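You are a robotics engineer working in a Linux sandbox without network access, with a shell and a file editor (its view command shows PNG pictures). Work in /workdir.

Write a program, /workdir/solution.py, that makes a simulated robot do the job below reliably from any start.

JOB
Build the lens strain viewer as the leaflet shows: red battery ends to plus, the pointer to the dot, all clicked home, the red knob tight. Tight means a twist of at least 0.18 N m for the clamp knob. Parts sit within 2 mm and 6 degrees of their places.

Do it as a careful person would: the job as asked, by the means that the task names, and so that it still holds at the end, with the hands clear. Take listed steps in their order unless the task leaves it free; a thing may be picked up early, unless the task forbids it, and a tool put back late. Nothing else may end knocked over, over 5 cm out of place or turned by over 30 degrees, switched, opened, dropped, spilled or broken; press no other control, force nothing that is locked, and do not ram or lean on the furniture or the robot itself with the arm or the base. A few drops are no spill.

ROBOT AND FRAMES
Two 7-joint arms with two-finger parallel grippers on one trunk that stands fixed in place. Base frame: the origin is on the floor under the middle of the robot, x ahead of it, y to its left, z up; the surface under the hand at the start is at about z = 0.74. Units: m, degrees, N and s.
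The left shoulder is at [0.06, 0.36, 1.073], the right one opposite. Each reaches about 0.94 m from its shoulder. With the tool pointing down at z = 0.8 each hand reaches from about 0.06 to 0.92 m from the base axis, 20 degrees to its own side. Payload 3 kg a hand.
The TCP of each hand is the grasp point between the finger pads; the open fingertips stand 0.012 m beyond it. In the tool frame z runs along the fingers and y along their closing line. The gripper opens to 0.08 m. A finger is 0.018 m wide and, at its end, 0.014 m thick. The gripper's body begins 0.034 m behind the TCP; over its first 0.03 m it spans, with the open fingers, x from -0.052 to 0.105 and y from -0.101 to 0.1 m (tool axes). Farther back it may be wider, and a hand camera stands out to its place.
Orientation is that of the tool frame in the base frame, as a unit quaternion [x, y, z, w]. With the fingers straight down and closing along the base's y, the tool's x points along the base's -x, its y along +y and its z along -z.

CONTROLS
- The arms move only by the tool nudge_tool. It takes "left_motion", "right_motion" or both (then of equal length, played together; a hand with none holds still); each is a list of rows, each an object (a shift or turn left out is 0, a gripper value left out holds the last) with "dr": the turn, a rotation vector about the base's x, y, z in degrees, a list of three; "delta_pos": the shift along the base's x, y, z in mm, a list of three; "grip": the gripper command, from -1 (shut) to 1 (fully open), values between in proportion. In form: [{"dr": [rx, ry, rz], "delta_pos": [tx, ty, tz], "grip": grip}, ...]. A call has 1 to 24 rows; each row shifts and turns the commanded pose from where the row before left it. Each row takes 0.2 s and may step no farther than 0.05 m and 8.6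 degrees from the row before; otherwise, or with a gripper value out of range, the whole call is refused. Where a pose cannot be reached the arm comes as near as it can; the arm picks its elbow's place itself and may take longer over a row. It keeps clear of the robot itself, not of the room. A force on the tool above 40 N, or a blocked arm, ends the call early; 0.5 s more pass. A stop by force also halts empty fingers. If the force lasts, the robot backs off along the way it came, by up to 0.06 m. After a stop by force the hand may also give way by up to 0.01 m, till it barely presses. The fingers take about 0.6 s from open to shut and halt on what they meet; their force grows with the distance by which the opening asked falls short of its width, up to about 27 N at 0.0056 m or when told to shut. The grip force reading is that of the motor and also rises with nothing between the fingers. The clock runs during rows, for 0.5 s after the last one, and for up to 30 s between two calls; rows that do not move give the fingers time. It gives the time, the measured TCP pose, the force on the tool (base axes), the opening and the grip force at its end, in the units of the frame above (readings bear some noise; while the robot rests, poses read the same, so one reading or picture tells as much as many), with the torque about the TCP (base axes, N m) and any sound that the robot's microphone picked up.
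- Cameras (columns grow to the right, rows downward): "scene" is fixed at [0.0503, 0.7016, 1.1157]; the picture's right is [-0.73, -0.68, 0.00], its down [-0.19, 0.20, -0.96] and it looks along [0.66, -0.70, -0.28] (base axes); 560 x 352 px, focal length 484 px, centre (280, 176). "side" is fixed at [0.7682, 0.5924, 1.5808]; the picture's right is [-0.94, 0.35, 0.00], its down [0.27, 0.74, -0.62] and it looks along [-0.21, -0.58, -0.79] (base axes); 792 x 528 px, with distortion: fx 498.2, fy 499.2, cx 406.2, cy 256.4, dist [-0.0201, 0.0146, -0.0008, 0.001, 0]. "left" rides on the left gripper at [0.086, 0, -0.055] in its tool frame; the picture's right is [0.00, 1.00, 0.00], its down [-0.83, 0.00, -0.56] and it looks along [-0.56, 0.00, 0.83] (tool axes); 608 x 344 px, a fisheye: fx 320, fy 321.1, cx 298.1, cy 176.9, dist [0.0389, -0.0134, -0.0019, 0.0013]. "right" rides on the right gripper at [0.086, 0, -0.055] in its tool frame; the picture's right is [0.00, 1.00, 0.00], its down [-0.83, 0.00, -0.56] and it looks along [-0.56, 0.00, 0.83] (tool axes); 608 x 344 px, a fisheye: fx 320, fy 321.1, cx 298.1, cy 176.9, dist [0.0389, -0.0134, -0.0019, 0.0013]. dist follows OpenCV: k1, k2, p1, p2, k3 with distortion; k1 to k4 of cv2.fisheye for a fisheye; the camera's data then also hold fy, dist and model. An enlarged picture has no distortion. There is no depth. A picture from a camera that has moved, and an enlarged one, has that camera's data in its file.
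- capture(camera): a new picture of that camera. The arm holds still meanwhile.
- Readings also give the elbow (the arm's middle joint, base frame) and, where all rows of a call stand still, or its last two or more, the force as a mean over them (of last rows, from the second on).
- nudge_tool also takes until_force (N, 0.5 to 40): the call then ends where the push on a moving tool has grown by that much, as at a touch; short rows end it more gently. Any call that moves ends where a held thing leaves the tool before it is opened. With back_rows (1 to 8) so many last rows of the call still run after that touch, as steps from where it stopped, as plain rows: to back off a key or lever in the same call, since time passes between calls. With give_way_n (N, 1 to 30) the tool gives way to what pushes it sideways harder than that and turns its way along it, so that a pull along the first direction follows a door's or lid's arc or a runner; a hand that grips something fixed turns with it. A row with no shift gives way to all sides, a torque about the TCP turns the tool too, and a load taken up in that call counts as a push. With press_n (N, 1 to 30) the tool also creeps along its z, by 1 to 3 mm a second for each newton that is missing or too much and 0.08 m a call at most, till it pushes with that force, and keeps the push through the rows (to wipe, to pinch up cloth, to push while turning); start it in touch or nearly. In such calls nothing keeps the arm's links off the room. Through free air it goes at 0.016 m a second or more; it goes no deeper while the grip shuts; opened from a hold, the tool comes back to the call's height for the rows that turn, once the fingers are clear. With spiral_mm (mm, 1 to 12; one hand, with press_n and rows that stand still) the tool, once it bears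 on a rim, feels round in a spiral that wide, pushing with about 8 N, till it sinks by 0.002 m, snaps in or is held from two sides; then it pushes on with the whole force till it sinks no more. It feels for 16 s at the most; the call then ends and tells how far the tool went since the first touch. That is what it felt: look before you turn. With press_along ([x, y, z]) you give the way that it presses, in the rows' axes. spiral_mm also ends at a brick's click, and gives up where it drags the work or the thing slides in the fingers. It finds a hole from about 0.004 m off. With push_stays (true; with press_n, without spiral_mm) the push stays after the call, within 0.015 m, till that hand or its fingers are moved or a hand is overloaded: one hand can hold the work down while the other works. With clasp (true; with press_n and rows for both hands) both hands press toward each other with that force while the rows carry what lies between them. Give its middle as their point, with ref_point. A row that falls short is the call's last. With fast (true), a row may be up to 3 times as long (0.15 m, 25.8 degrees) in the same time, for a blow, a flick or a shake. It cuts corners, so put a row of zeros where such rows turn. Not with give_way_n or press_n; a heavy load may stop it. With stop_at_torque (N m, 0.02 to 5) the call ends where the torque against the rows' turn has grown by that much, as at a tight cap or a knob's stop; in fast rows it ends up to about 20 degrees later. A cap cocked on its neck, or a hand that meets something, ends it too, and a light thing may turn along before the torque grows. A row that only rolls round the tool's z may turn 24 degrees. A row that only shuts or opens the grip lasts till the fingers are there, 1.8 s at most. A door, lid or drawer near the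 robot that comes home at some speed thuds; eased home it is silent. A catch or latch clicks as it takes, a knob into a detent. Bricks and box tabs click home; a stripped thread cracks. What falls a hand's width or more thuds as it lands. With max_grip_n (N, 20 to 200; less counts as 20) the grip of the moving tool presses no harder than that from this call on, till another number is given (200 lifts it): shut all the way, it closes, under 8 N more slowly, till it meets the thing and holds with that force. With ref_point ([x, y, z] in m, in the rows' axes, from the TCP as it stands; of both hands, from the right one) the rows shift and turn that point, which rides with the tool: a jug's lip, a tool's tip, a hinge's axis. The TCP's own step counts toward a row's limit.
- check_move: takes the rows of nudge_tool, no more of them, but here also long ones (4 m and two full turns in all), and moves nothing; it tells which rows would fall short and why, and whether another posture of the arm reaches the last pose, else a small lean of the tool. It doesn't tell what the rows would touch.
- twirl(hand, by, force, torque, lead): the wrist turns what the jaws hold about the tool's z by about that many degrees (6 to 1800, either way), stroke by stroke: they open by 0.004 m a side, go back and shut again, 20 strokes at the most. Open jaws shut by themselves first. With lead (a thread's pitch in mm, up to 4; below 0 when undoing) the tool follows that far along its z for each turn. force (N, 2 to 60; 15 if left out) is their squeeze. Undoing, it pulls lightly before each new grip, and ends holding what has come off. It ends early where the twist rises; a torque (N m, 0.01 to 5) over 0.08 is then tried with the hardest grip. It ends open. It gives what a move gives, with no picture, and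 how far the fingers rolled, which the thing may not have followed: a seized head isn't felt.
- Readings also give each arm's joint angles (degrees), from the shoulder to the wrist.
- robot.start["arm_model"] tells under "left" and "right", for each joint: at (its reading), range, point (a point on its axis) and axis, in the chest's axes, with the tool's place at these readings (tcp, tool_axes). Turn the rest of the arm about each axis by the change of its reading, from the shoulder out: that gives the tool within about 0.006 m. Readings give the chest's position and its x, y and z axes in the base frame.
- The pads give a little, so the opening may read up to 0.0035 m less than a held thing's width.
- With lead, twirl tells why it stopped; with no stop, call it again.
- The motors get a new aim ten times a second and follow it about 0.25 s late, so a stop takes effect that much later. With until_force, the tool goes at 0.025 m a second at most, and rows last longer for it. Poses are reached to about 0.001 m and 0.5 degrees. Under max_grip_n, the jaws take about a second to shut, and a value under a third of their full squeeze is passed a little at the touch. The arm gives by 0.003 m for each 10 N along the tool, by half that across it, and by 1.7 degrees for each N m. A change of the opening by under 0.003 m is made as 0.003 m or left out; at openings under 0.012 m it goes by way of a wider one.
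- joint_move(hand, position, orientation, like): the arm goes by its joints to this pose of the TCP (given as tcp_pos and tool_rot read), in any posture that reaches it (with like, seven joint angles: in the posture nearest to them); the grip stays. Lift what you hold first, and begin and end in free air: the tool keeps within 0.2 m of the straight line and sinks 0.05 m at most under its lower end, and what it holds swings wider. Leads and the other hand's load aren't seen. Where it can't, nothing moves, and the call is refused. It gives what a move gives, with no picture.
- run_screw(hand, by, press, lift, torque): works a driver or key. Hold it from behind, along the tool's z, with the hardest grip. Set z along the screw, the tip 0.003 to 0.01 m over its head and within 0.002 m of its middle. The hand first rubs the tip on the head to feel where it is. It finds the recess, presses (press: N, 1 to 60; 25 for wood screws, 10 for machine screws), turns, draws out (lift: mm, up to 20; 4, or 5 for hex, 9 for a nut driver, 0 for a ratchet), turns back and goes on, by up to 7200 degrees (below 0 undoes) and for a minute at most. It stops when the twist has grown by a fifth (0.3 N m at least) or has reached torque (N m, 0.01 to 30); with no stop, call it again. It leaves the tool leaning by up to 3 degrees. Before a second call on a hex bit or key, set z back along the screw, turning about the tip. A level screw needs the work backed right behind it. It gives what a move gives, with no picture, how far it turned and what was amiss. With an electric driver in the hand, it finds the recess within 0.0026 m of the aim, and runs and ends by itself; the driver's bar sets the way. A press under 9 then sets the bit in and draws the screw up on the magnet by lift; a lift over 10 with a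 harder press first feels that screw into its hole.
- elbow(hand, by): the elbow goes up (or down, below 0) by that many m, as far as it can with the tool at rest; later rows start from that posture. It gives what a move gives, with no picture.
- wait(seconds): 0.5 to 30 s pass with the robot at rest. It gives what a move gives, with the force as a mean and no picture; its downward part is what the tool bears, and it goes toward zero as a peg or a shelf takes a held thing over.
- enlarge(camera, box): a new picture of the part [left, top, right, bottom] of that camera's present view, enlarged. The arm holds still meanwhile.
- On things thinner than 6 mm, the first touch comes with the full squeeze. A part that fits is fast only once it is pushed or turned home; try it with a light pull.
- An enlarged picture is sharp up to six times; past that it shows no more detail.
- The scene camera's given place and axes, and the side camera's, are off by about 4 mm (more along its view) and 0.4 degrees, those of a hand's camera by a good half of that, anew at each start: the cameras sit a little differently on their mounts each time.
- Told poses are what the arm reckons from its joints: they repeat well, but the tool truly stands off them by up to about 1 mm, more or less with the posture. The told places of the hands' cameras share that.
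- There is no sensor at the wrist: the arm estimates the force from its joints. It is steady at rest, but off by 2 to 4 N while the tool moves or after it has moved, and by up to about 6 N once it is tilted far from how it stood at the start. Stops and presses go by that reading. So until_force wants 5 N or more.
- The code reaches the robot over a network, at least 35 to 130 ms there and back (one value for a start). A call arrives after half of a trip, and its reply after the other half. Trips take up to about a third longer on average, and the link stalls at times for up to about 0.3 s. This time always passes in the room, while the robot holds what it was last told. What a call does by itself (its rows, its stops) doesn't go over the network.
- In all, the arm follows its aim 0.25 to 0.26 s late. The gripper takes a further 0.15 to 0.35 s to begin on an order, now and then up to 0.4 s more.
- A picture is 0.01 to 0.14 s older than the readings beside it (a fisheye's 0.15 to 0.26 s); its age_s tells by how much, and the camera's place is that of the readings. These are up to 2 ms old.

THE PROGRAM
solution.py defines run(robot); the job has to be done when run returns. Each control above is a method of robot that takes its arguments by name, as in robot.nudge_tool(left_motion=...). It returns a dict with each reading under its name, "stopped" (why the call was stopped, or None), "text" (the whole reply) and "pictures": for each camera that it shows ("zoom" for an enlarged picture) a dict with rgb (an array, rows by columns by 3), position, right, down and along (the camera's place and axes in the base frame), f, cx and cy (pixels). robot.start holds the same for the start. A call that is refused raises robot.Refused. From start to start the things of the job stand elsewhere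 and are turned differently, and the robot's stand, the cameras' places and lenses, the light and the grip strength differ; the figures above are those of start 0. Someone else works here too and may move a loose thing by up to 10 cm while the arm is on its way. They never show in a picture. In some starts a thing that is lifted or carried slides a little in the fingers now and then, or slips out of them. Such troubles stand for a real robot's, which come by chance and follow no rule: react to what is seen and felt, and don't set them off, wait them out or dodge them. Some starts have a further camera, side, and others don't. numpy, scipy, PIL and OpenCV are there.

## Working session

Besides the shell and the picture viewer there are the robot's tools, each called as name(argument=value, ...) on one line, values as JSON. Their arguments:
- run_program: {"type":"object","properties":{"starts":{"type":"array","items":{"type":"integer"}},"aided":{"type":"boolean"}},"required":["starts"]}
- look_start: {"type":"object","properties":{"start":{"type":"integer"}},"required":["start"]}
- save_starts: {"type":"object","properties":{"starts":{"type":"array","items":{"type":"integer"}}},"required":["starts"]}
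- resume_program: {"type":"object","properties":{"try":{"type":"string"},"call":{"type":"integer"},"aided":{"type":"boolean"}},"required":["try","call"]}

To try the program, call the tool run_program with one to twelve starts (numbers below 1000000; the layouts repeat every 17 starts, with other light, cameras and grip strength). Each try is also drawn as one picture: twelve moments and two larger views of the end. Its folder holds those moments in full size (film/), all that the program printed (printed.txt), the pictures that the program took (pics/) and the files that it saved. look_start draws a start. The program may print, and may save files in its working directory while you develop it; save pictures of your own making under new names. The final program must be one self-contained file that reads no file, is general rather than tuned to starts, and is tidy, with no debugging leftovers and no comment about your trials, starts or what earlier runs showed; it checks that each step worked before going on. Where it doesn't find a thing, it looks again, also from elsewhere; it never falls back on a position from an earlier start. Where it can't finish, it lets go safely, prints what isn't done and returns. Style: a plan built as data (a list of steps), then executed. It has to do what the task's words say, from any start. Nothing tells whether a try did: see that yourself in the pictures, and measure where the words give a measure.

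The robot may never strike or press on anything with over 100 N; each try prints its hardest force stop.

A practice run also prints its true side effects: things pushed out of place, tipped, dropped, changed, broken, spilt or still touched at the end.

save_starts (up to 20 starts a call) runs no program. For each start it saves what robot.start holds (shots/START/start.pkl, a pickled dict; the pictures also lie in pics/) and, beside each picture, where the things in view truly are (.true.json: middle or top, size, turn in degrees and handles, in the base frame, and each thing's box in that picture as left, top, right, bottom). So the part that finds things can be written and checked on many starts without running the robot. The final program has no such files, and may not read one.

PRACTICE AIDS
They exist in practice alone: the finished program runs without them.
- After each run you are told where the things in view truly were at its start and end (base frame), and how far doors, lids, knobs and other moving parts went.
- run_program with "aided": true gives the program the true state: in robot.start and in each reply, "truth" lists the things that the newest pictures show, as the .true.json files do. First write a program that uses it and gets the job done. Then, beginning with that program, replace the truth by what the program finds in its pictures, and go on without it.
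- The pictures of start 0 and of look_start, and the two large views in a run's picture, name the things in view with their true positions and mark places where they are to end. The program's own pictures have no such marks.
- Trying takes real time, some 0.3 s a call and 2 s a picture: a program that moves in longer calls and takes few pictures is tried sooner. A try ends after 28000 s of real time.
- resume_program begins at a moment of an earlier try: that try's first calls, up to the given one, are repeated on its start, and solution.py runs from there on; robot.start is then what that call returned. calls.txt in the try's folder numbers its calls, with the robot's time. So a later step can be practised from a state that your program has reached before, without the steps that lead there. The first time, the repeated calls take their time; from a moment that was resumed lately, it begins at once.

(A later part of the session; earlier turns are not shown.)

```bash
cd /workdir && cat src/g_arm.py src/h_room.py
```

```text
# ---------------------------------------------------------------- an arm

class Trouble(Exception):
    """A move or a step did not go as planned."""


class Lost(Trouble):
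    """A trouble against which another attempt won't help."""


STILL = {"delta_pos": [0, 0, 0]}
Load = namedtuple("Load", "name shape T width")  # a held part, its pose in the tool frame, its width between the fingers


class Chain:
    """The joints of one arm. Its postures keep the elbow near its highest."""
    READINESS = np.array([1, 1, 0.05, 1, 0.5, 1, 1])

    def __init__(self, model, chest):
        self.at = np.array(model["at"])
        self.low, self.high = np.array(model["range"]).T
        self.low[3] = 22
        self.points = apply(chest, np.array(model["point"]) * 1000)
        self.axes = unit(model["axis"]) @ chest[:3, :3].T
        x, _, z = model["tool_axes"]
        self.tool = chest @ frame(np.array(model["tcp"]) * 1000, z, np.array(x))

    def forward(self, joints):
        """The tool's pose, and a point on the axis and the axis of each joint."""
        turns = Rotation.from_rotvec(self.axes * np.radians(joints - self.at)[:, None]).as_matrix()
        T, points, axes = np.eye(4), np.empty((7, 3)), np.empty((7, 3))
        for k, (p, R) in enumerate(zip(self.points, turns)):
            points[k], axes[k] = T[:3, :3] @ p + T[:3, 3], T[:3, :3] @ self.axes[k]
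            T = T @ pose(p - R @ p, R)
        return T @ self.tool, points, axes

    def guess(self, goal):
        joints = np.array([0, 20, 0, 105, 0, 60, 0.0])
        joints[0] = heading(goal[:3, 3] - self.points[0]) * np.sign(self.axes[0, 2])
        joints[6] = wrap(heading(goal[:3, 1]) - heading(self.forward(joints)[0][:3, 1])) * np.sign(self.axes[6, 2])
        return joints

    def solve(self, goal, slack=6, near=None):
        """The joint angles for a tool pose, or None where a joint would have less than that slack."""
        joints = self.guess(goal) if near is None else np.array(near)
        for _ in range(40):
            T, points, axes = self.forward(joints)
            miss = np.r_[(goal[:3, 3] - T[:3, 3]) / 300, cv2.Rodrigues(goal[:3, :3] @ T[:3, :3].T)[0].ravel()]
            if np.abs(miss).max() < 0.003:
                middle = (self.low + self.high) / 2
                joints = wrap(joints - middle) + middle
                return joints if self.slack(joints) > slack else None
            J = np.c_[np.cross(axes, T[:3, 3] - points) / 300, axes].T
            step = np.degrees(self.READINESS * (np.linalg.solve(J * self.READINESS @ J.T + 1e-3 * np.eye(6), miss) @ J))
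            joints += step * min(1, 20 / np.abs(step).max())
        return None

    def slack(self, joints):
        return np.minimum(joints - self.low, self.high - joints).min()

    def links(self, joints):
        """Centres and radii of balls that cover the elbow, the forearm and the wrist."""
        tool, points, axes = self.forward(joints)
        elbow = [points[3] + 65 * axes[3], points[3] - 65 * axes[3]]
        forearm = np.linspace(points[3], points[4], 6)
        wrist = [points[5] + 70 * axes[5], points[5] - 55 * axes[5], apply(tool, (0, 0, -210))]
        return np.r_[elbow, forearm, wrist], np.r_[np.full(8, 68), 58, 58, 58]


class Arm:
    """One arm with its gripper and camera.

    `aim` follows the pose that the arm was last told to hold, `mount` is how far the camera sits off its told place,
    and `idle` is the force that the arm read before its last touch.
    """

    def __init__(self, link, side):
        self.link, self.side = link, side
        self.out = 1 if side == "left" else -1
        start = link.robot.start
        chest = pose(np.array(start["chest position"]) * 1000, np.array(start["chest axes"]).T)
        self.chain = Chain(start["arm_model"][side], chest)
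        self.lens = start["pictures"][side]
        self.mount, self.cast = np.eye(4), None
        self.aim, self.idle = self.tool, np.zeros(3)
        self.load = None

    def reading(self, name):
        return np.array(self.link.reading[f"{self.side}_{name}"], float)

    @property
    def tool(self):
        return pose(self.reading("tcp_pos") * 1000, Rotation.from_quat(self.reading("tool_rot")).as_matrix())

    @property
    def joints(self):
        return self.reading("joint angles")

    @property
    def gap(self):
        return float(self.reading("finger_gap")) * 1000

    @property
    def holds(self):
        return self.load is not None and self.gap > self.load.width / 2

    def nudge(self, rows, **options):
        """Plays rows; gives the reason of an early end, or None."""
        for first in range(0, len(rows), 24):
            self.link.call("nudge_tool", **{f"{self.side}_motion": rows[first:first + 24]}, **options)
            if self.link.reading["stopped"]:
                self.aim = self.tool
                return self.link.reading["stopped"]
        return None

    def rows_through(self, poses, step):
        rows, here = [], self.aim
        for goal in poses:
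            move = np.r_[goal[:3, 3] - here[:3, 3], untwist(goal @ inverse(here))[3:]]
            count = int(np.ceil(max(np.linalg.norm(move[:3]) / step, np.linalg.norm(move[3:]) / 8, 1e-6)))
            rows += [{"delta_pos": list(move[:3] / count), "dr": list(move[3:] / count)}] * count
            here = goal
        return rows

    def follow(self, poses, step=40, **options):
        """Moves through the poses; gives the reason of an early end, or None."""
        rows = self.rows_through(poses, step)
        self.aim = poses[-1]
        return self.nudge(rows, **options)

    def move(self, poses, step=40, **options):
        """Moves through free air and makes sure of the arrival."""
        for _ in range(3):
            stop = self.follow(poses, step, **options)
            if stop:
                raise Trouble(f"the {self.side} arm was stopped: {stop}")
            distance, turned = apart(self.tool, poses[-1])
            if distance < 2.5 and turned < 1.5:
                return
            self.aim, poses = self.tool, poses[-1:]
            if distance > 25 or turned > 8:
                break
        raise Trouble(f"the {self.side} arm fell short of its pose")

    def swing(self, joints, goal):
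        """Goes by the joints to a pose in free air, in the given posture; where that is refused, the same way by rows."""
        try:
            self.link.call("joint_move", hand=self.side, position=list(goal[:3, 3] / 1000), like=list(joints),
                           orientation=list(Rotation.from_matrix(goal[:3, :3]).as_quat()))
        except Trouble:
            way = [self.chain.forward(each)[0] for each in np.linspace(self.joints, joints, 7)[1:-1]]
            return self.move([*way, goal], 25)
        self.aim = goal
        if self.link.reading["stopped"] or apart(self.tool, goal)[0] > 10:
            self.aim = self.tool
            raise Trouble(f"the {self.side} arm was stopped: {self.link.reading['stopped']}")

    def slide(self, by, step=10, **options):
        return self.follow([shift(*by) @ self.aim], step, **options)

    def trim(self, goal, within=0.3, free=None, tries=5):
        """Works off what the arm misses of a pose close by, but for a miss along `free`."""
        for attempt in range(tries):
            miss = goal[:3, 3] - self.tool[:3, 3]
            spin = untwist(goal @ inverse(self.tool))[3:]
            across = miss if free is None else miss - free * (miss @ free)
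            if np.linalg.norm(across) < within and np.linalg.norm(miss) < 1.2 and np.linalg.norm(spin) < 0.5:
                return
            gain = 1.0 if attempt == 0 and np.linalg.norm(miss) > 1.5 else 0.7
            axes = twist(np.r_[0, 0, 0, gain * spin])[:3, :3] @ self.aim[:3, :3]
            self.follow([pose(self.aim[:3, 3] + gain * miss, axes)], 5)

    def rest(self, rows=2):
        self.nudge([STILL] * rows)

    def feel(self, by, force=7, step=2):
        """Slides till the push grows by that force; tells whether it did."""
        self.idle = self.reading("force")
        stop = self.slide(by, step, until_force=force)
        if self.load and not self.holds:
            raise Trouble(f"the {self.load.name} slipped out of the fingers")
        return stop is not None

    def press(self, enough):
        """Pushes down ever harder, till that is enough or the push is 31 N; tells whether it was enough.

        Under load the arm gives outward about its shoulder, which would jam the part, so it is steered against that.
        """
        if enough():
            return True
        self.rest(2)
        start = self.tool[:3, 3]
        out = (start - self.chain.points[0]) * (1, 1, 0)
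        way = -Z - out * (self.chain.points[0, 2] - start[2]) / (out @ out)
        for _ in range(16):
            force = self.reading("force")
            if enough() or np.linalg.norm(force) > 31:
                break
            aside = 0.7 * (start - self.tool[:3, 3] + 0.25 * (force - self.idle)) * (1, 1, 0)
            rows = self.rows_through([shift(*2 * way + aside) @ self.aim], 1.2)
            self.aim = shift(*2 * way + aside) @ self.aim
            self.nudge(rows + [STILL] * 2)
        self.follow([pose(self.tool[:3, 3], self.aim[:3, :3])], 3)
        return enough()

    def open_to(self, gap):
        """Moves the fingers; once more if they were halted by a stop. Tells whether they got their way."""
        return any(self.nudge([{"grip": float(np.clip(gap / 40 - 1, -1, 1))}]) is None for _ in range(2))

    def look(self, point, radius):
        """An enlarged picture of what lies within the radius of a point."""
        lens = self.lens
        p = apply(inverse(self.tool @ LENS @ self.mount), point)
        off = np.arctan2(np.hypot(p[0], p[1]), p[2])
        bent = off * (1 + sum(k * off ** (2 * i + 2) for i, k in enumerate(lens["dist"])))
        middle = np.array([lens["cx"], lens["cy"]]) + lens["f"] * bent * unit(p[:2])
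        size = np.array(lens["rgb"].shape[1::-1], float)
        middle = np.clip(middle, 12, size - 12)
        half = np.minimum(max(45, lens["f"] * np.arctan(radius / np.linalg.norm(p))), np.minimum(middle, size - middle))
        box = [float(v) for v in np.r_[middle - half, middle + half].round(2)]
        picture = self.link.robot.enlarge(camera=self.side, box=box)["pictures"]["zoom"]
        view = View(picture)
        view.tool = pose(self.tool[:3, 3], (view.T @ inverse(LENS))[:3, :3])
        view.T = view.tool @ LENS @ self.mount
        if self.cast is None:
            self.cast = table_tint(view.rgb)
        view.hand, view.cast = fingers(view.tool, self.gap), self.cast
        return view


class Link:
    """The robot, its newest readings and the number of clicks that it has heard."""

    def __init__(self, robot):
        self.robot, self.reading, self.clicks = robot, robot.start, 0

    def call(self, name, **arguments):
        try:
            self.reading = getattr(self.robot, name)(**arguments)
        except self.robot.Refused as refusal:
            raise Trouble(f"{name} was refused: {refusal}") from None
        self.clicks += any(word in str(self.reading.get("heard")) for word in ("snap", "click"))
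        return self.reading



# ---------------------------------------------------------------- the room and the ways through it

class Room:
    """What is known to stand on the table, as (shape, pose) by name, the table's outline and the parts built in.

    `tried` holds the tool poses at which the part in work has been gripped so far.
    """

    def __init__(self):
        self.things, self.area, self.built, self.tried = {}, None, [], []

    def bodies(self, *but):
        return [body for name, body in self.things.items() if name not in but]

    def place(self, name):
        return self.things[name][1]

    def middle(self, name):
        return apply(self.place(name), self.things[name][0].middle)

    def riders(self):
        """The built parts as bodies in the housing's frame."""
        return [(self.things[name][0], inverse(self.place("housing")) @ self.place(name)) for name in self.built]

    def put_housing(self, T):
        self.things.update({name: (shape, T @ at) for name, (shape, at) in zip(self.built, self.riders())})
        self.things["housing"] = (HOUSING, T)

    def correct(self, name, T):
        if name == "housing":
            self.put_housing(T)
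        else:
            self.things[name] = (self.things[name][0], T)

    def space(self, points, *but, limit=22):
        """How far each point is from anything. A wall is to the table's right, and a table with things on it to its left."""
        space = np.minimum(clearance(points, self.bodies(*but), limit), points[:, 2] - TABLE_HEIGHT)
        if self.area is None:
            return space
        left = np.maximum(self.area[:, 1].max() - points[:, 1], points[:, 2] - TABLE_HEIGHT - 200)
        return np.minimum(space, np.minimum(points[:, 1] - self.area[:, 1].min(), left))

    def hand_space(self, tool, gap, *but):
        """The least space round the fingers, or round the palm, which is to keep 3 mm farther off."""
        space = self.space(apply(tool, finger_points(gap)), *but).min()
        return space if space < 0 else min(space, self.space(apply(tool, PALM.points), *but).min() - 3)

    def open_above(self, tool, gap, *but):
        """Whether the hand can sink from high up to just over a pose."""
        return all(self.hand_space(shift(z=up) @ tool, gap, *but) > 1 for up in (20, 38, 58, 80, 105, 135))

    def load_space(self, arm, tool):
        return self.space(apply(tool @ arm.load.T, arm.load.shape.points)).min() if arm.load else np.inf

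    def arm_space(self, arm, joints):
        centres, radii = arm.chain.links(joints)
        return (self.space(centres, limit=90) - radii).min()

    def posture(self, arm, tool):
        """The joint angles with which the arm reaches the pose and keeps clear, or None."""
        joints = arm.chain.solve(tool)
        return joints if joints is not None and self.arm_space(arm, joints) > 5 else None

    def route(self, arm, goal):
        """The lowest clear way to the goal: the pose to rise to, the pose to sink from, and the postures for them.

        Both poses are above any loose part, so that one which is not on record is not struck. If need be, they also
        lie inward, away from a wall.
        """
        def space(tool):
            return min(self.hand_space(tool, arm.gap), self.load_space(arm, tool))

        points = np.r_[finger_points(arm.gap), PALM.points]
        if arm.load:
            points = np.r_[points, apply(arm.load.T, arm.load.shape.points)]
        ups = [max(0, TABLE_HEIGHT + 52 - apply(T, points)[:, 2].min()) for T in (arm.aim, goal)]
        least = min(0, self.arm_space(arm, arm.joints) - 4)
        for inward, rise in product((0, 40), (0, 15, 30, 50, 75, 105, 140, 180, 230, 290)):
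            height = min(arm.aim[2, 3], goal[2, 3]) + rise
            first, last = (shift(0, -inward * np.sign(T[1, 3]), max(up, height - T[2, 3])) @ T
                           for up, T in zip(ups, (arm.aim, goal)))
            ends = arm.chain.solve(first, -3, arm.joints), arm.chain.solve(last, 2)
            if ends[0] is None or ends[1] is None:
                continue
            count = int(max(np.abs(ends[1] - ends[0]).max() / 8, apart(first, last)[0] / 20)) + 2
            legs = [(last, goal), (first, arm.aim)] if inward else [(last, goal)]
            if all(space(arm.chain.forward(joints)[0]) > 12 and self.arm_space(arm, joints) > least
                   for joints in np.linspace(*ends, count)) \
                    and all(space(blend(high, low, share)) > min(0.5, space(low) - 0.5)
                            for high, low in legs for share in (0.25, 0.5, 0.75, 0.9)):
                return first, last, ends
        raise Trouble(f"the {arm.side} arm has no clear way")

    def vantages(self, arm, point, distance, count, *but, pitches=(0, -14, 16)):
        """Tool poses, with little travel between them, from which the camera sees a point from different sides."""
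        around = point + grid((-8, 8), (-8, 8), [4])
        options = []
        for pitch in pitches:
            for yaw in range(0, 360, 20):
                tool = looking_at(point, distance, yaw, pitch)
                eye = apply(tool, LENS[:3, 3])
                joints = self.posture(arm, tool) if self.hand_space(tool, 80) > 13 else None
                if joints is not None and arm.chain.slack(joints) > 10:
                    shown = in_sight(around, eye, self.bodies(*but)).mean()
                    options.append((tool, joints, eye - point, 100 * shown - (pitch - pitches[0]) ** 2 / 45))
        chosen, joints = [], arm.joints
        while options and len(chosen) < count:
            scores = [worth - np.abs(other - joints).max() / 8 + min([55] + [angle(way, c[2]) for c in chosen])
                      for _, other, way, worth in options]
            chosen.append(options.pop(int(np.argmax(scores))))
            joints = chosen[-1][1]
        return [option[0] for option in chosen]
```

```bash
cd /workdir && cat src/i_grip.py src/j_scout.py
```

```text
# ---------------------------------------------------------------- choosing a grip

# The tool in the part's frame, the opening on the part and on the way to it, and where the part is to go.
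Hold = namedtuple("Hold", "grip width opening goal price")
LEANS = {lean: turn(Y, 180 + lean) for lean in range(-180, 180, 6)}


def way_in(tool):
    """The direction, as near to straight down as can be, in which the open fingers pass a part."""
    return unit(-Z + tool[:3, 1] * tool[2, 1])


def awkward(arm, tool):
    """A small price for turning the hand away from the middle of its range."""
    return abs(wrap(heading(tool[:3, 1]) - 90 + 45 * arm.out)) / 30


def true_grips(kind, T):
    """Gives (price, grasp, lean, grip) for the grips across a part's axis at which the fingers point down."""
    level = turn(Z, heading(T[2, :2]) if kind.round and np.hypot(*T[2, :2]) > 0.06 else 0)
    for spin, (lean, leaning) in product(np.arange(0, 360, kind.spin), LEANS.items()):
        axes = level @ turn(Z, spin) @ leaning
        tool = T @ axes
        if tool[2, 2] < -0.55 and abs(tool[2, 1]) < 0.45:
            price = 0.2 * angle(tool[:3, 2], -Z) + 40 * abs(tool[2, 1])
            for grasp, (back, more) in product(kind.grasps, ((0, 0), (1.5, 7), (3, 18))):
                grip = pose(apply(level, grasp.point) - (grasp.depth + back) * axes[:3, 2], axes[:3, :3])
                yield price + grasp.price + more, grasp, lean, grip


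def rough_grips(shape, T, pitches):
    """Gives (price, width, grip) for grips on a part from any side, where the fingers meet it on nearly opposite points."""
    points, length = apply(T, shape.points), np.ptp(shape.points[:, 0])
    places = apply(T, shape.middle + np.outer((0, -0.36, 0.36) if length > 80 else [0], length * X))
    for place, yaw, pitch, aside, depth in product(places, range(0, 360, 8), pitches, (0, 3, -3, 6, -6), (5, 8)):
        tool = upright(place, yaw, pitch) @ shift(aside, 0, -depth)
        between = apply(inverse(tool), points)
        between = between[(np.abs(between[:, 0]) < 9) & (np.abs(between[:, 2] - 3) < 9)]
        if len(between) > 20 and np.ptp(between[:, 1]) < 72:
            low, high = between[:, 1].min(), between[:, 1].max()
            left, right = (between[np.abs(between[:, 1] - end) < 0.7] for end in (low, high))
            price = angle(right.mean(0) - left.mean(0), Y) + 40 / min(len(left), len(right))
            yield price + 0.3 * abs(pitch) + 3 * abs(aside) + 2 * (depth - 5), high - low, \
                inverse(T) @ tool @ shift(y=(low + high) / 2)


def opening_for(room, arm, name, grip, width, margin):
    """The widest handy opening with which the hand can come to a grip, and a price for the lack of space; or None."""
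    shape, T = room.things[name]
    tool = T @ grip
    if room.hand_space(tool, width, name) < margin or shape.distance(apply(grip, PALM.points)).min() < 2:
        return None
    way = [shift(*-back * way_in(tool)) @ tool for back in (0, 3, 14, 26, 40)]
    for play, price in ((9, 0), (6, 5), (4, 12), (2.5, 25)):
        opening = min(80, width + 2 * play)
        if all(room.hand_space(each, opening, name) > margin
               and shape.distance(apply(inverse(T) @ each, finger_points(opening))).min() > 1 for each in way):
            reached = all(room.posture(arm, each) is not None for each in (way[0], way[-1])) \
                and room.open_above(way[-1], opening, name)
            return (opening, price + 6 * max(0, 3.5 - room.hand_space(way[1], opening, name))) if reached else None
    return None


def choose_hold(errand, margin):
    """The cheapest hold with which an errand can be done, or None. Tool poses that were tried before cost more."""
    room, arm, name = errand.room, errand.arm, errand.name

    def extra(tool):
        return awkward(arm, tool) + 30 * sum(d < 12 and a < 14 for d, a in (apart(tool, other) for other in room.tried))

    options = [(price + extra(room.place(name) @ grip), width, grip) for price, width, grip in errand.grips() if price < np.inf]
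    best = Hold(None, None, None, None, np.inf)
    for price, width, grip in sorted(options, key=lambda option: option[0]):
        if price >= best.price:
            break
        way = opening_for(room, arm, name, grip, width, margin)
        if way:
            opening, tight = way
            more, goal = errand.goal(grip, width, margin, best.price - price - tight)
            if goal is not None:
                best = Hold(grip, width, opening, goal, price + tight + more)
    return best if best.price < np.inf else None


class Errand:
    """What an arm is to do with a part. It puts a price on each grasp, and on each pose at which the part may end."""
    margin = 1.0

    def __init__(self, room, arm, name):
        self.room, self.arm, self.name, self.kind = room, arm, name, kind_of(name)
        self.known = {}

    def grips(self):
        """Gives (price, width, grip) for each grip that may serve."""
        for price, grasp, lean, grip in true_grips(self.kind, self.room.place(self.name)):
            yield price + self.price(grasp, lean), grasp.width, grip

    def fits(self, tool, width, margin):
        """Whether the arm can come down to this pose and let go there."""
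        key = (tool.round(1) + 0.0).tobytes(), margin
            self.known[key] = self.room.hand_space(tool, width + 5, self.name) > min(margin, self.margin) \
                and all(self.room.posture(self.arm, shift(z=up) @ tool) is not None for up in (0, 70)) \
                and self.room.open_above(tool, width + 5, self.name)

    def goal(self, grip, width, margin, budget=np.inf):
        """The price and the pose of the cheapest end that the hand can reach with this grip."""
        for price, T in sorted(self.goals(grip), key=lambda goal: goal[0]) if budget > 0 else ():
            if price < budget and self.fits(T @ grip, width, margin) and self.leads_on(T):
                return price, T
        return np.inf, None

    def leads_on(self, T):
        return True


class Building(Errand):
    """The errand of taking a part to its seat, with the tool leaning by so much at most."""
    margin = 0.3

    def __init__(self, room, arm, name, seat, lean):
        super().__init__(room, arm, name)
        self.seat, self.lean = seat, lean

    def price(self, grasp, lean):
        tilt = angle(self.seat[:3, 2], Z)
        lean = min(abs(wrap(lean - tilt)), abs(wrap(lean + tilt)))
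        return 0.8 * lean if grasp.price < 20 and lean < self.lean + 1 else np.inf

    def goals(self, grip):
        seat = self.seat if self.kind.period else self.seat @ turn(Z, -heading(grip[:3, 1]))
        for a in np.arange(0, 360, self.kind.period or 15):
            tool = seat @ turn(Z, a) @ grip
            if abs(tool[2, 1]) < 0.02 and tool[2, 2] < -0.5:
                yield awkward(self.arm, tool), seat @ turn(Z, a)


class Moving(Errand):
    """The errand of setting a part down on a free spot near a point, so that it can be taken better from there."""

    def __init__(self, room, arm, name, near):
        super().__init__(room, arm, name)
        self.spots = free_spots(room, arm, name, near)

    def pitches(self, lean):
        """Gives (price, pitch) for the tool at which the part comes down on, or nearly on, a side that it rests on."""
        return [(70 * rank + 2 * abs(off), pitch) for rank, tilt in enumerate(self.kind.rests) for off in range(-18, 19, 6)
                for pitch in {wrap(lean + tilt + off), wrap(lean - tilt + off)} if -55 < pitch < 43]

    def price(self, grasp, lean):
        return min(self.pitches(lean), default=[np.inf])[0]

    def leads_on(self, T):
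        """Whether a part that is to stand upright could be stood up from this pose."""
        if self.kind.rests[0] or T[2, 2] > 0.5:
            return True
        tool = upright(apply(T, self.kind.shape.middle) + 6 * Z, heading(T[:3, 2]), 48)
        return self.room.hand_space(tool, 60, self.name) > 1 and self.room.open_above(tool, 60, self.name) \
            and all(self.room.posture(self.arm, shift(z=up) @ tool) is not None for up in (0, 40))

    def attitudes(self, grip):
        """Gives (further price, attitude) for the tool as it sets the part down, at whatever heading."""
        lean = round(heading((-grip[2, 2], grip[2, 0])))
        return [(price - self.price(None, lean), turn(Y, 180 + pitch)) for price, pitch in self.pitches(lean)]

    def goals(self, grip):
        for (price, attitude), yaw in product(self.attitudes(grip), range(0, 360, 45)):
            T = turn(Z, yaw) @ attitude @ inverse(grip)
            low = np.r_[apply(T, self.kind.shape.middle)[:2], apply(T, self.kind.shape.points)[:, 2].min()]
            for rank, spot in enumerate(self.spots):
                yield price + 3 * rank + awkward(self.arm, T @ grip), shift(*spot - low) @ T


class Freeing(Moving):
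    """The errand of taking a hemmed-in part with whatever grip there is space for, and setting it down as it lay."""

    def __init__(self, room, arm, name, near):
        super().__init__(room, arm, name, near)
        fresh = [spot for spot in self.spots if all(np.linalg.norm(spot - tool[:3, 3]) > 50 for tool in room.tried)]
        self.spots = fresh or self.spots

    def grips(self):
        return rough_grips(self.kind.shape, self.room.place(self.name), (0, 20, -20, 40))

    def attitudes(self, grip):
        tool = self.room.place(self.name) @ grip if self.name in self.room.things else self.arm.tool
        return [(0, turn(Y, 180 + heading((-tool[2, 2], tool[2, 0]))))]

    def leads_on(self, T):
        return True


class Tipping(Moving):
    """The errand of turning a flat part that fell on its back or side so far over that it settles the right way up."""
    ATTITUDES = np.array([turn(Y, 180 + pitch) @ turn(X, roll) for pitch in range(-72, 73, 6) for roll in (0, -30, 30)])
    UPS = ATTITUDES[:, 2, :3].T
    HAND_LOWS = (np.r_[PALM.points, finger_points(45)] @ UPS).min(0)

    def prices(self, grip):
        """A price for each attitude by the part's tilt, endless where it might fall back or the hand would touch first."""
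        lows = (apply(inverse(grip), self.kind.shape.points) @ self.UPS).min(0)
        tilts = np.degrees(np.arccos(np.clip(grip[2, :3] @ self.UPS, -1, 1)))
        return np.where((lows < self.HAND_LOWS - 6) & (tilts < 78), np.maximum(0.2 * tilts, 2 * tilts - 112), np.inf)

    def grips(self):
        for price, width, grip in rough_grips(self.kind.shape, self.room.place(self.name), (0, -20, 25, 38, 48)):
            yield price + self.prices(grip).min(), width, grip

    def attitudes(self, grip):
        prices = self.prices(grip)
        return [(prices[k] - prices.min(), self.ATTITUDES[k]) for k in np.argsort(prices)[:3]]

    def leads_on(self, T):
        return True


def free_spots(room, arm, name, near):
    """Flat spots for a part near a point, with space round them, and away from tall things that would cramp the hand."""
    shape = kind_of(name).shape
    spots = grid(*(np.arange(a, b, 20.0) for a, b in zip(room.area.min(0), room.area.max(0))), [TABLE_HEIGHT])
    reach = np.linalg.norm(spots[:, :2] - arm.chain.points[0, :2], axis=1)
    spots = spots[(reach > 400) & (reach < 680)]
    space = np.array([cv2.pointPolygonTest(room.area, (float(x), float(y)), True) - 20 for x, y, _ in spots])
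    for board, place in (body for body in room.bodies() if body[0] in (LEFT_BOARD, RIGHT_BOARD)):
        inside = 125 - np.abs(apply(inverse(place), spots)[:, :2]).max(1)
        spots[inside > 0, 2] = place[2, 3]
        space = np.minimum(space, np.abs(inside) + 15)
    points = np.concatenate([apply(place, other.points) for other, place in room.bodies(name)])
    low, tall = (KDTree(np.r_[points[points[:, 2] > TABLE_HEIGHT + height, :2], [(0, 0)]]).query(spots[:, :2])[0]
                 for height in (13, 55))
    space = np.minimum(space, low) - shape.reach
    headroom = np.minimum(tall + 50, np.minimum(spots[:, 1] - room.area[:, 1].min(), room.area[:, 1].max() - spots[:, 1]))
    worth = np.minimum(space, 50) + 0.4 * np.minimum(headroom, 190) - 0.06 * np.linalg.norm(spots - near, axis=1)
    chosen = []
    for k in np.argsort(-worth):
        if space[k] > 10 and len(chosen) < 5 and all(np.linalg.norm(spots[k] - c) > 70 for c in chosen):
            chosen.append(spots[k])
    return chosen


# ---------------------------------------------------------------- looking round

# Big parts come first, so that a small one of the same colour is not taken for a piece of them.
SEARCH_ORDER = ("column", "filter arm", "cover", "battery 1", "battery 2", "eyepiece", "teal ring", "yellow ring",
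                "diffuser cup", "clamp knob", "lamp", "dimmer knob")


class Scout:
    """Moves the arms, one at a time, and keeps the record of the room up to date with their cameras."""

    def __init__(self, robot):
        self.link, self.room = Link(robot), Room()
        self.arms = [Arm(self.link, side) for side in ("left", "right")]
        self.parked, self.calibrated = set(), set()
        self.last_seen, self.heading_known = {}, False

    def travel(self, arm, goal):
        first, last, ends = self.room.route(arm, goal)
        if apart(first, arm.aim)[0] > 0.5:
            arm.move([first], 25)
        stages = int(np.abs(ends[1] - ends[0])[:6].max() / 60) + 1
        for joints in np.linspace(*ends, stages + 1)[1:-1]:
            arm.swing(joints, arm.chain.forward(joints)[0])
        arm.swing(ends[1], last)
        if apart(last, goal)[0] > 0.5:
            arm.move([goal], 5, until_force=12)
        arm.rest(1)

    def park(self, *but):
        for arm in self.arms:
            if arm not in but and arm not in self.parked:
                self.travel(arm, upright((450, 380 * arm.out, 1200)))
                self.parked.add(arm)

    def go(self, arm, goal):
        self.park(arm)
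        self.parked.discard(arm)
        self.travel(arm, goal)

    def arms_for(self, point):
        """The arms, first the one on whose side of the housing the point lies."""
        return self.arms if point[1] > self.room.place("housing")[1, 3] else self.arms[::-1]

    def look_round(self, arm, point, distance, radius, count, *but, **options):
        """Gives views of a point from different sides, one after the other."""
        for tool in self.room.vantages(arm, point, distance, count, *but, **options):
            self.go(arm, tool)
            yield arm.look(point, radius)

    def look_from_above(self, arm, point, yaw, pitch):
        """A wide view of the table round a point, or None if the arm can't get there."""
        tool = looking_at(point, 400, yaw * arm.out, pitch)
        if self.room.posture(arm, tool) is None or self.room.hand_space(tool, 80) < 13:
            return None
        self.go(arm, tool)
        return arm.look(point, 270)

    def fit_housing(self, views, hiding=()):
        """Moves the housing's record onto views that show it about where it was; tells whether they do."""
        match = fit_about(HOUSING, self.room.place("housing"), views, 5, 0.8, (5, 3, 1.5, 0.8, 0.4),
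                          (5, 5, 0.05, 0.01, 0.01, 3), others=[*self.room.bodies("housing"), *hiding])
        if match.share > 0.55:
            self.room.put_housing(match.T)
        return match.share > 0.55

    def calibrate(self, arm, views):
        """Works out how the camera sits on its mount, and the housing's pose, from views of the housing."""
        housing = self.room.place("housing")
        matches = [(view, fit_about(HOUSING, housing, [view], 6, 0.85, (8, 5, 3, 1.5, 0.8, 0.5))) for view in views]
        matches = [(view, match) for view, match in matches if match.share > 0.72]
        if len(matches) < 3:
            return False

        def placed(x):
            return housing @ shift(*x[6:9]) @ turn(Z, x[9])

        def misses(x):
            each = [untwist(inverse(placed(x)) @ view.T @ twist(x[:6]) @ inverse(view.T) @ match.T) for view, match in matches]
            return np.r_[(each / np.array([0.3, 0.3, 0.3, 0.1, 0.1, 0.07])).ravel(),
                         x[:6] / [2, 2, 2.5, 0.25, 0.25, 0.25], x[8] / 0.5]

        x = least_squares(misses, np.zeros(10)).x
        arm.mount = twist(x[:6])
        self.calibrated.add(arm)
        self.room.put_housing(placed(x))
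        return True

    def seek_housing(self, arm):
        """Finds the housing anew, from afar and then from close by; gives the wide view."""
        for x, yaw in ((600, -60), (540, -100), (660, -30), (600, -140)):
            view = self.look_from_above(arm, np.array([x, 0, TABLE_HEIGHT + 20]), yaw, 5)
            T = view and find_housing([view], self.room.riders())
            if T is None:
                continue
            self.room.put_housing(T)
            if arm in self.calibrated:
                if self.fit_housing(list(self.look_round(arm, T[:3, 3], 230, 125, 2, "housing"))):
                    return view
            elif self.calibrate(arm, list(self.look_round(arm, T[:3, 3], 210, 125, 4, "housing"))):
                view.T = view.T @ arm.mount
                return view
        raise Trouble("the housing is not in sight")

    def survey(self, turned=0):
        """Looks over the whole table and records anew all that is loose."""
        room, views = self.room, []
        for arm, board, shape in zip(self.arms, ("left board", "right board"), (LEFT_BOARD, RIGHT_BOARD)):
            views.append(self.seek_housing(arm))
            side = shift(*room.place("housing")[:3, 3] + (-10, 290 * arm.out, -18))
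            wide = [self.look_from_above(arm, side[:3, 3], yaw + turned, pitch) for yaw, pitch in ((0, 8), (-90, 18), (-180, 18))]
            wide = [view for view in wide if view]
            around = room.place(board) if board in room.things else shift(-25, 0, -8) @ side
            T = find_board(wide, shape, around) if wide else None
            if T is not None:
                room.things[board] = (shape, T)
            views += wide
        if "leaflet" not in room.things:
            T = find_leaflet(views, room.place("housing") @ shift(200, 0, -38))
            room.things.update({} if T is None else {"leaflet": (LEAFLET, T)})
            room.area = table_outline(views)
        loose = [name for name in SEARCH_ORDER if name not in room.built]
        for name in loose:
            room.things.pop(name, None)
        for heights in ([20], [48, 75]):
            for name in loose:
                if name not in room.things:
                    self.spot(name, views, heights)

    def spot(self, name, views, heights):
        """Seeks a part in wide views, with its middle at about these heights over the table, and records it.

        The tall column counts as standing in its holder unless it is seen elsewhere, so that the arms keep off there.
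        """
        room, kind = self.room, kind_of(name)
        match = None
        if kind.shape is COLUMN and "left board" in room.things:
            held = room.place("left board") @ shift(70, -80, 2.3)
            match = fit_about(COLUMN, held, views, 3, 0.6, (2, 1, 0.6), (2, 2, 1, 0.5, 0.5, 1), others=room.bodies())
        for height in heights:
            if match is None or match.share < 0.45:
                match = seek(views, kind, room.bodies(), sites(views, kind, room.bodies(), room.area, height)) or match
        if match:
            room.things[name] = (kind.shape, match.T)

    def look_about(self, name):
        """Seeks a part round and below the place where it was last seen."""
        if name not in self.last_seen:
            return
        point = np.r_[self.last_seen[name][:2], TABLE_HEIGHT + 20]
        for arm in self.arms_for(point):
            views = list(self.look_round(arm, point, 310, 170, 3, pitches=(14, 0, 26)))
            if views:
                return self.spot(name, views, np.arange(20, max(90, self.last_seen[name][2] - TABLE_HEIGHT + 15), 27))

    def inspect(self, name):
        """Fits a loose part from close by; gives the views, or None if it is not where the record has it."""
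        room, kind = self.room, kind_of(name)
        point, views, bodies = room.middle(name), [], room.bodies(name)
        upright_lamp = kind.shape is LAMP and room.place(name)[2, 2] > 0.5
        self.last_seen[name] = point
        for arm in self.arms_for(point):
            for view in self.look_round(arm, point, 150 + 1.2 * kind.shape.reach, kind.shape.reach + 25, 4 - len(views),
                                        name, pitches=(-36, -28, -20, -5) if upright_lamp else (0, -14, 16)):
                views.append(view)
                if len(views) < 2:
                    continue
                match = settle(views, kind, [room.place(name)], bodies)
                if match.share < 0.8:
                    match = max(match, seek(views, kind, bodies, [point]) or match, key=lambda m: m.surplus)
                if match.share < 0.4:
                    del room.things[name]
                    return None
                T = self.key(views, kind, match.T, bodies)
                room.things[name] = (kind.shape, match.T if T is None else T)
                self.heading_known = T is not None
                if match.share > (0.75, 0.65, 0.5)[len(views) - 2] and (self.heading_known or len(views) == 4):
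                    return views
        del room.things[name]
        return None

    def key(self, views, kind, T, bodies):
        """The pose of a loose part, turned as its pointer or its pins lie; None if that can't be told."""
        if kind.shape is LAMP and "right board" in self.room.things:
            holder = self.room.place("right board") @ shift(-85, 85, 8)
            if apart(holder, T)[0] < 4 and T[2, 2] > 0.98:
                return frame(T[:3, 3], T[:3, 2], holder[:3, 0])
        return keyed(views, kind, T, bodies) if T[2, 2] > 0.4 else T

    def locate(self, name):
        """Makes sure of a loose part's pose, with ever wider searches; gives close views of it."""
        for search in (lambda: None, lambda: self.look_about(name), self.survey, lambda: self.survey(-40)):
            search()
            views = name in self.room.things and self.inspect(name)
            if views:
                return views
        raise Lost(f"the {name} is nowhere in sight")
```

```bash
cd /workdir && cat src/k_build.py src/l_plan.py
```

```text
# ---------------------------------------------------------------- handling the parts

class Builder(Scout):
    """Carries out the steps of the plan."""

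    def __init__(self, robot):
        super().__init__(robot)
        self.fast = set()

    def seat(self, step):
        return self.room.place(step.on) @ step.seat

    def build(self, step):
        """Does a step, and starts it again after a trouble; tells whether it is done."""
        self.room.tried = []
        for _ in range(8):
            try:
                if self.room.area is None:
                    self.survey()
                arm, hold = self.fetch(step)
                self.insert(arm, step, inverse(self.seat(step)) @ hold.goal)
                return True
            except Trouble as trouble:
                print(f"{step.part}: {trouble}")
                for arm in self.arms:
                    self.free_hand(arm)
                if isinstance(trouble, Lost):
                    break
        return False

    def free_hand(self, arm):
        """Lifts a hand clear and sets down what it holds: on a free spot, or failing that right below."""
        for way_out in (self.put_aside, self.put_below):
            if arm.load and not arm.holds:
                self.last_seen[arm.load.name], arm.load = arm.tool[:3, 3], None
            try:
                return way_out(arm)
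            except Trouble as trouble:
                print(f"while freeing the {arm.side} hand: {trouble}")

    def put_aside(self, arm):
        if arm not in self.parked:
            arm.aim = arm.tool
            arm.feel(35 * Z, 15, 5)
        if arm.load:
            errand = Freeing(self.room, arm, arm.load.name, arm.tool[:3, 3])
            goal = errand.goal(inverse(arm.load.T), arm.load.width, -1)[1]
            if goal is None:
                raise Trouble("there is no free spot")
            self.set_down(arm, goal)

    def put_below(self, arm):
        if arm.load:
            arm.feel((TABLE_HEIGHT - arm.tool[2, 3]) * Z, 8, 5)
            self.let_go(arm)

    # ---- taking a part

    def fetch(self, step):
        """Takes a part with a grip that can build it in. Where it lies badly, it is first set down better."""
        for moves in range(5):
            if any(arm.load for arm in self.arms):
                raise Lost("a hand is not free")
            views = self.locate(step.part)
            errand, hold = self.choose(step, moves)
            self.pick(errand, hold, views)
            if isinstance(errand, Building):
                return errand.arm, hold
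            self.set_down(errand.arm, hold.goal)
        raise Trouble("it does not come to lie so that it can be built in")

    def choose(self, step, moves):
        """The errand to do next with a part, and the hold for it."""
        room, name, seat = self.room, step.part, self.seat(step)
        kind, point = kind_of(name), room.middle(name)
        leans = (0, 0) if step.finish == "screw" else (24 if moves < 3 and kind.shape is not COLUMN else 48, 48)
        errands = []
        for arm in self.arms_for(point):
            errands += [Building(room, arm, name, seat, leans[0]), Moving(room, arm, name, point),
                        Building(room, arm, name, seat, leans[1])]
        if kind.shape is LAMP and not self.heading_known:
            errands = [errand for errand in errands if not isinstance(errand, Building)]
        if kind.rests == (0,) and room.place(name)[2, 2] < 0.7:
            errands += [Tipping(room, arm, name, point) for arm in self.arms_for(point)]
        errands += [Freeing(room, arm, name, point) for arm in self.arms_for(point)]
        for margin, errand in product((1, -0.3), errands):
            hold = choose_hold(errand, margin)
            if hold:
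                room.tried.append(room.place(name) @ hold.grip)
                return errand, hold
        self.survey()
        raise Trouble("no hand can get at it")

    def pick(self, errand, hold, views):
        room, arm, name = self.room, errand.arm, errand.name
        shape, T = room.things[name]
        way = way_in(T @ hold.grip)
        arm.open_to(hold.opening)
        self.go(arm, shift(*-40 * way) @ T @ hold.grip)
        view = arm.look(room.middle(name), shape.reach + 12)
        check, match = (fit(shape, T, each, (1.5, 0.8, 0.4), (2, 2, 2, 3, 3, 3), others=room.bodies(name))
                        for each in ([view], [view, *views]))
        if check.share < 0.45 and check.surplus < -10:
            raise Trouble("it is no longer where it was")
        tool = match.T @ hold.grip
        arm.trim(shift(*-40 * way) @ tool, 0.4)
        if arm.feel(40 * way, 8, 4):
            if (tool[:3, 3] - arm.tool[:3, 3]) @ way > 3:
                arm.feel(-40 * way, 15, 5)
                self.survey()
                raise Trouble("the hand met something on its way down")
            arm.slide(-0.8 * way)
        shut = arm.open_to(0)
        arm.rest()
        if not (shut and (6 if isinstance(errand, (Freeing, Tipping)) else hold.width - 4.5) < arm.gap < hold.width + 2):
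            arm.open_to(hold.opening)
            raise Trouble("the fingers did not close on it as planned")
        del room.things[name]
        arm.load = Load(name, shape, inverse(hold.grip), arm.gap + 0.7)
        if arm.feel(25 * Z, 14, 4):
            self.let_go(arm)
            raise Trouble("it does not come free")

    def sight_load(self, arm):
        """Measures how the part lies in the fingers; tells whether that worked."""
        load, kind = arm.load, kind_of(arm.load.name)
        view = arm.look(apply(arm.tool @ load.T, load.shape.middle), load.shape.reach + 10)
        slips = [shift(x, 0, z + 6) @ turn(Y, a) @ shift(z=-6)
                 for x, z, a in product((0, -5, 5), (0, -3, 4, 8), (0, -12, 12, -24, 24))]
        match = likeliest([view], kind, [view.tool @ slip @ load.T for slip in slips], self.room.bodies(),
                          (2, 0.4, 2, 0.7, 5, 1), view.tool)
        if match.share < 0.55 or paintwork([view], kind, match.T, self.room.bodies()) < -0.45:
            return False
        T = keyed([view], kind, match.T, []) if kind.shape is DIMMER else None
        spin = 0 if T is None else heading((inverse(match.T) @ T)[:3, 0])
        arm.load = load._replace(T=inverse(view.tool) @ match.T @ turn(Z, spin if abs(spin) > 3 else 0.3 * spin))
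        return True

    def let_go(self, arm):
        """Opens the fingers as far as there is space, records the part and lifts the hand off it."""
        load, tool = arm.load, arm.tool
        opening = load.width + next((play for play in (16, 12, 8, 5) if self.room.hand_space(tool, load.width + play) > 2), 3.5)
        arm.load = None
        arm.open_to(opening)
        arm.rest(3)
        self.room.things[load.name] = (load.shape, tool @ load.T)
        arm.aim = arm.tool
        arm.feel(32 * Z, 12, 5)

    def set_down(self, arm, goal):
        self.go(arm, shift(z=22) @ goal @ inverse(arm.load.T))
        self.sight_load(arm)
        tool = shift(z=22) @ goal @ inverse(arm.load.T)
        if self.room.hand_space(shift(z=-21) @ tool, arm.gap) > 0:
            arm.move([tool], 5)
        if arm.feel(-34 * Z, 6):
            arm.slide(0.5 * Z)
        self.let_go(arm)

    # ---- building it in

    def insert(self, arm, step, spin):
        """Puts the held part into its seat, turned by `spin` about its own z."""
        self.approach(arm, step, spin)
        keyed_part = step.finish == "click" and kind_of(step.part).round and step.seat[2, 2] > 0.9
        for attempt, twisted in enumerate((0, 0, 9, -9, 18, -18) if keyed_part else (0, 0, 0, 0)):
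            goal = self.sight_seat(arm, step, spin) @ turn(Z, twisted)
            clicks = self.link.clicks
            if self.lower(arm, step, goal, feeling=attempt > 0):
                done = {"click": self.click_in, "rest": self.rest_in, "screw": self.screw_on}[step.finish]
                if done(arm, step, goal, clicks):
                    return self.confirm(arm, step, goal)
            self.draw_out(arm, step, goal)
        raise Trouble("it does not go into its seat")

    def draw_out(self, arm, step, goal):
        """Lifts the part off its seat again, and makes sure that nothing comes along with it."""
        arm.aim = arm.tool
        arm.feel((step.entry + 10 - self.height(arm, goal)) * Z, 15, 3)
        if not self.sight_support(arm, step):
            self.put_below(arm)
            raise Trouble(f"the {step.on} did not stay in its place")

    def approach(self, arm, step, spin):
        """Brings the part high over its seat and makes sure of the housing from there."""
        for _ in range(3):
            self.go(arm, shift(z=step.entry + 60) @ self.seat(step) @ spin @ inverse(arm.load.T))
            view = arm.look(self.room.place("housing")[:3, 3], 125)
            held = (arm.load.shape, view.tool @ arm.load.T)
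            if self.fit_housing([view], [held]):
                if step.on == "filter arm":
                    self.fit_swivel(view, held)
                return
            self.seek_housing(arm)
        raise Trouble("the housing does not show under the hand")

    def fit_swivel(self, view, held):
        """Measures how far the knob has dragged the filter arm round, within its play on the column."""
        T, others = self.room.place("filter arm"), [*self.room.bodies("filter arm"), held]
        matches = [fit(ARM, T @ turn(Z, a), [view], (2.5, 1.5, 0.8, 0.4), (0.5, 0.5, 0.5, 0.02, 0.02, 3), others=others)
                   for a in (0, -3, 3)]
        self.room.correct("filter arm", max(matches, key=lambda match: match.share).T)

    def sight_seat(self, arm, step, spin):
        """Holds the part just over its seat, looks at both, and gives the pose at which the part is to end."""
        room = self.room
        for _ in range(3):
            before = arm.load.T
            tool = self.seat(step) @ spin @ inverse(before)
            if room.hand_space(tool, arm.gap) < -1 or room.posture(arm, tool) is None \
                    or (step.finish == "screw" and angle(tool[:3, 2], -Z) > 3):
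                raise Trouble("the hand can't bring it home with this grip")
            heights = step.entry + np.arange(12, 61, 3)
            height = next((h for h in heights if room.load_space(arm, shift(z=h) @ tool) > 10), heights[-1])
            if arm.follow([shift(z=height) @ tool], 8, until_force=10):
                raise Trouble("something is in the way over its seat")
            arm.rest(1)
            if not self.sight_load(arm):
                raise Trouble("it does not show well in the fingers")
            distance, turned = apart(before, arm.load.T)
            if distance > 5 or turned > 6:
                continue
            if self.sight_support(arm, step):
                return self.seat(step) @ spin
            self.approach(arm, step, spin)
        raise Trouble(f"the {step.on} does not show well under it")

    def sight_support(self, arm, step):
        """Measures anew the thing that is to take the held part; tells whether it shows about where it was."""
        view = arm.look(self.seat(step)[:3, 3], 90)
        shape, T = self.room.things[step.on]
        match = fit(shape, T, [view], (2.5, 1.5, 0.8, 0.4), (2, 2, 0.5, 0.02, 0.02, 1),
                    others=[*self.room.bodies(step.on), (arm.load.shape, view.tool @ arm.load.T)])
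        if match.share > 0.5:
            self.room.correct(step.on, match.T)
        return match.share > 0.5

    @staticmethod
    def height(arm, goal):
        """How far the held part is above its goal."""
        return (arm.tool @ arm.load.T)[2, 3] - goal[2, 3]

    def lower(self, arm, step, goal, feeling):
        """Lowers the part by way of its lead-in till it touches; tells whether its seat has taken it."""
        seat, before = pose(goal[:3, 3], self.room.place(step.on)[:3, :3]), arm.aim
        for offset in step.lead or [shift(z=step.entry + 2.5)]:
            tool = seat @ offset @ inverse(seat) @ goal @ inverse(arm.load.T)
            if arm.follow([tool @ inverse(before) @ arm.aim], 3, until_force=8) or arm.tool[2, 3] > tool[2, 3] + 2.5:
                return False
            arm.trim(tool, free=Z)
            before = tool
        arm.feel(-(step.entry + 4) * Z)
        if feeling and not step.lead and self.height(arm, goal) > step.bite:
            arm.nudge([STILL] * 4, press_n=9, spiral_mm=3, press_along=[0, 0, -1])
            arm.aim = arm.tool
        return self.height(arm, goal) <= step.bite

    def click_in(self, arm, step, goal, clicks):
        """Pushes the part till it clicks: held in the fingers, and failing that with the fingertips on its top."""
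        def clicked():
            return self.link.clicks > clicks

        if not arm.press(clicked) and self.sight_load(arm) and not close_to(arm.tool @ arm.load.T, goal, 4.5, 8):
            return False
        self.let_go(arm)
        if not clicked():
            shape, T = self.room.things[step.part]
            top = np.r_[self.room.middle(step.part)[:2], apply(T, shape.points)[:, 2].max()]
            arm.open_to(0)
            arm.move([frame(top + 30 * Z, -Z, arm.tool[:3, 0])], 10)
            arm.feel(-24 * Z)
            arm.press(clicked)
            arm.feel(32 * Z, 12, 5)
        if clicked():
            self.fast.add(step.part)
        else:
            print(f"{step.part}: pressed in fully, but no click was heard")
        return True

    def rest_in(self, arm, step, goal, clicks):
        if not arm.press(lambda: self.height(arm, goal) < 1.2):
            return False
        self.let_go(arm)
        return True

    def screw_on(self, arm, step, goal, clicks):
        """Runs the knob down its thread till the twist rises with the knob at its seat's height."""
        load, arm.load = arm.load, None
        self.fast.add(step.part)
        self.room.things[step.part] = (load.shape, goal)
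        tight = False
        for _ in range(6):
            reply = self.link.call("twirl", hand=arm.side, by=900, force=15, torque=KNOB_TORQUE, lead=THREAD_PITCH)
            arm.aim = arm.tool
            tight = "torque asked" in str(reply["stopped"]) and (arm.tool @ load.T)[2, 3] - goal[2, 3] < 1.5
            if tight:
                break
        arm.feel(32 * Z, 12, 5)
        if not tight:
            raise Lost("it does not come tight")
        return True

    def confirm(self, arm, step, goal):
        """Makes sure by pictures that the part sits where it should, and records it as built in."""
        room, kind, fast = self.room, kind_of(step.part), step.part in self.fast
        point, doubtful = apply(goal, kind.shape.middle), step.finish == "click" and not fast
        tipped = [shift(*point + 6 * Z) @ turn(axis, a) @ shift(*-point) for axis, a in product((X, Y), (-18, 18))]

        def sits(views, T):
            starts = [T] + [tip @ T for tip in tipped if doubtful]
            match = likeliest(views, kind, starts, room.bodies(step.part), (2, 2, 2, 3, 3, 3))
            return match.share > 0.5 and close_to(match.T, T, *((4, 9) if fast else (2.5, 5)))

        if doubtful or not sits([arm.look(point, kind.shape.reach + 15)], goal):
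            views = list(self.look_round(arm, point, 200, 110, 2 + doubtful, step.part))
            self.fit_housing(views)
            if not sits(views, self.seat(step)):
                raise (Lost if fast else Trouble)("it does not sit in its seat")
        room.things[step.part] = (kind.shape, self.seat(step))
        room.built.append(step.part)


# ---------------------------------------------------------------- the plan, in the leaflet's order

KNOB_TORQUE = 0.27  # N m, with a margin over the 0.18 asked for, since the wrist's reading is rough
THREAD_PITCH = 1.0


def wall_end_first(side):
    """A battery's way into its slot: its outer end dips in and goes against the wall, so that the other clears the divider."""
    return [shift(0, side * outward, height) @ turn(X, -side * tilt)
            for outward, height, tilt in ((-1, 25, 6), (-1, 14.5, 6), (0.9, 14.5, 6), (0.7, 11.5, 0))]


# on: the thing that takes the part. seat: the part's pose in that thing's frame. entry: how far over the seat the two
# begin to fit closely. bite: from how far over the seat the part is surely guided. finish: how it goes home.
# lead: the shifts and turns off the seat, in that thing's axes, by which it goes in, unless it goes straight down.
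Step = namedtuple("Step", "part on seat entry bite finish lead", defaults=[()])
PLAN = [
    Step("battery 1", "housing", frame((-37, -28.5, -12.5), -Y), 19.5, 9, "click", wall_end_first(-1)),
    Step("battery 2", "housing", frame((-37, 28.5, -12.5), -Y), 19.5, 9, "click", wall_end_first(1)),
    Step("cover", "housing", shift(-37, 0, -3.3) @ turn(Z, 90), 3.3, 2.4, "click"),
    Step("dimmer knob", "housing", shift(33, -66, -0.3) @ turn(Z, 180), 9, 6, "click"),
    Step("lamp", "housing", shift(31, 0, 7.6), 7.8, 6.7, "click"),
    Step("diffuser cup", "housing", shift(31), 7.7, 5, "rest"),
    Step("teal ring", "diffuser cup", shift(z=19), 9, 6, "rest"),
    Step("column", "housing", shift(31, 68, -16.4), 16.4, 12, "click"),
    Step("filter arm", "column", shift(z=96.2) @ turn(Z, -90), 23, 18, "rest"),
    Step("clamp knob", "column", shift(z=120.2), 15, 10, "screw"),
    Step("yellow ring", "filter arm", shift(68, 0, 2), 8, 5, "rest"),
    Step("eyepiece", "yellow ring", shift(z=12), 7, 4, "rest"),
]


def run(robot):
    builder = Builder(robot)
    for number, step in enumerate(PLAN):
        if not builder.build(step):
            print("Not done:", ", ".join(left.part for left in PLAN[number:]))
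            break
        print(f"{step.part}: built in")
    try:
        builder.park()
    except Trouble as trouble:
        print(f"The hands are not back at rest: {trouble}")
```

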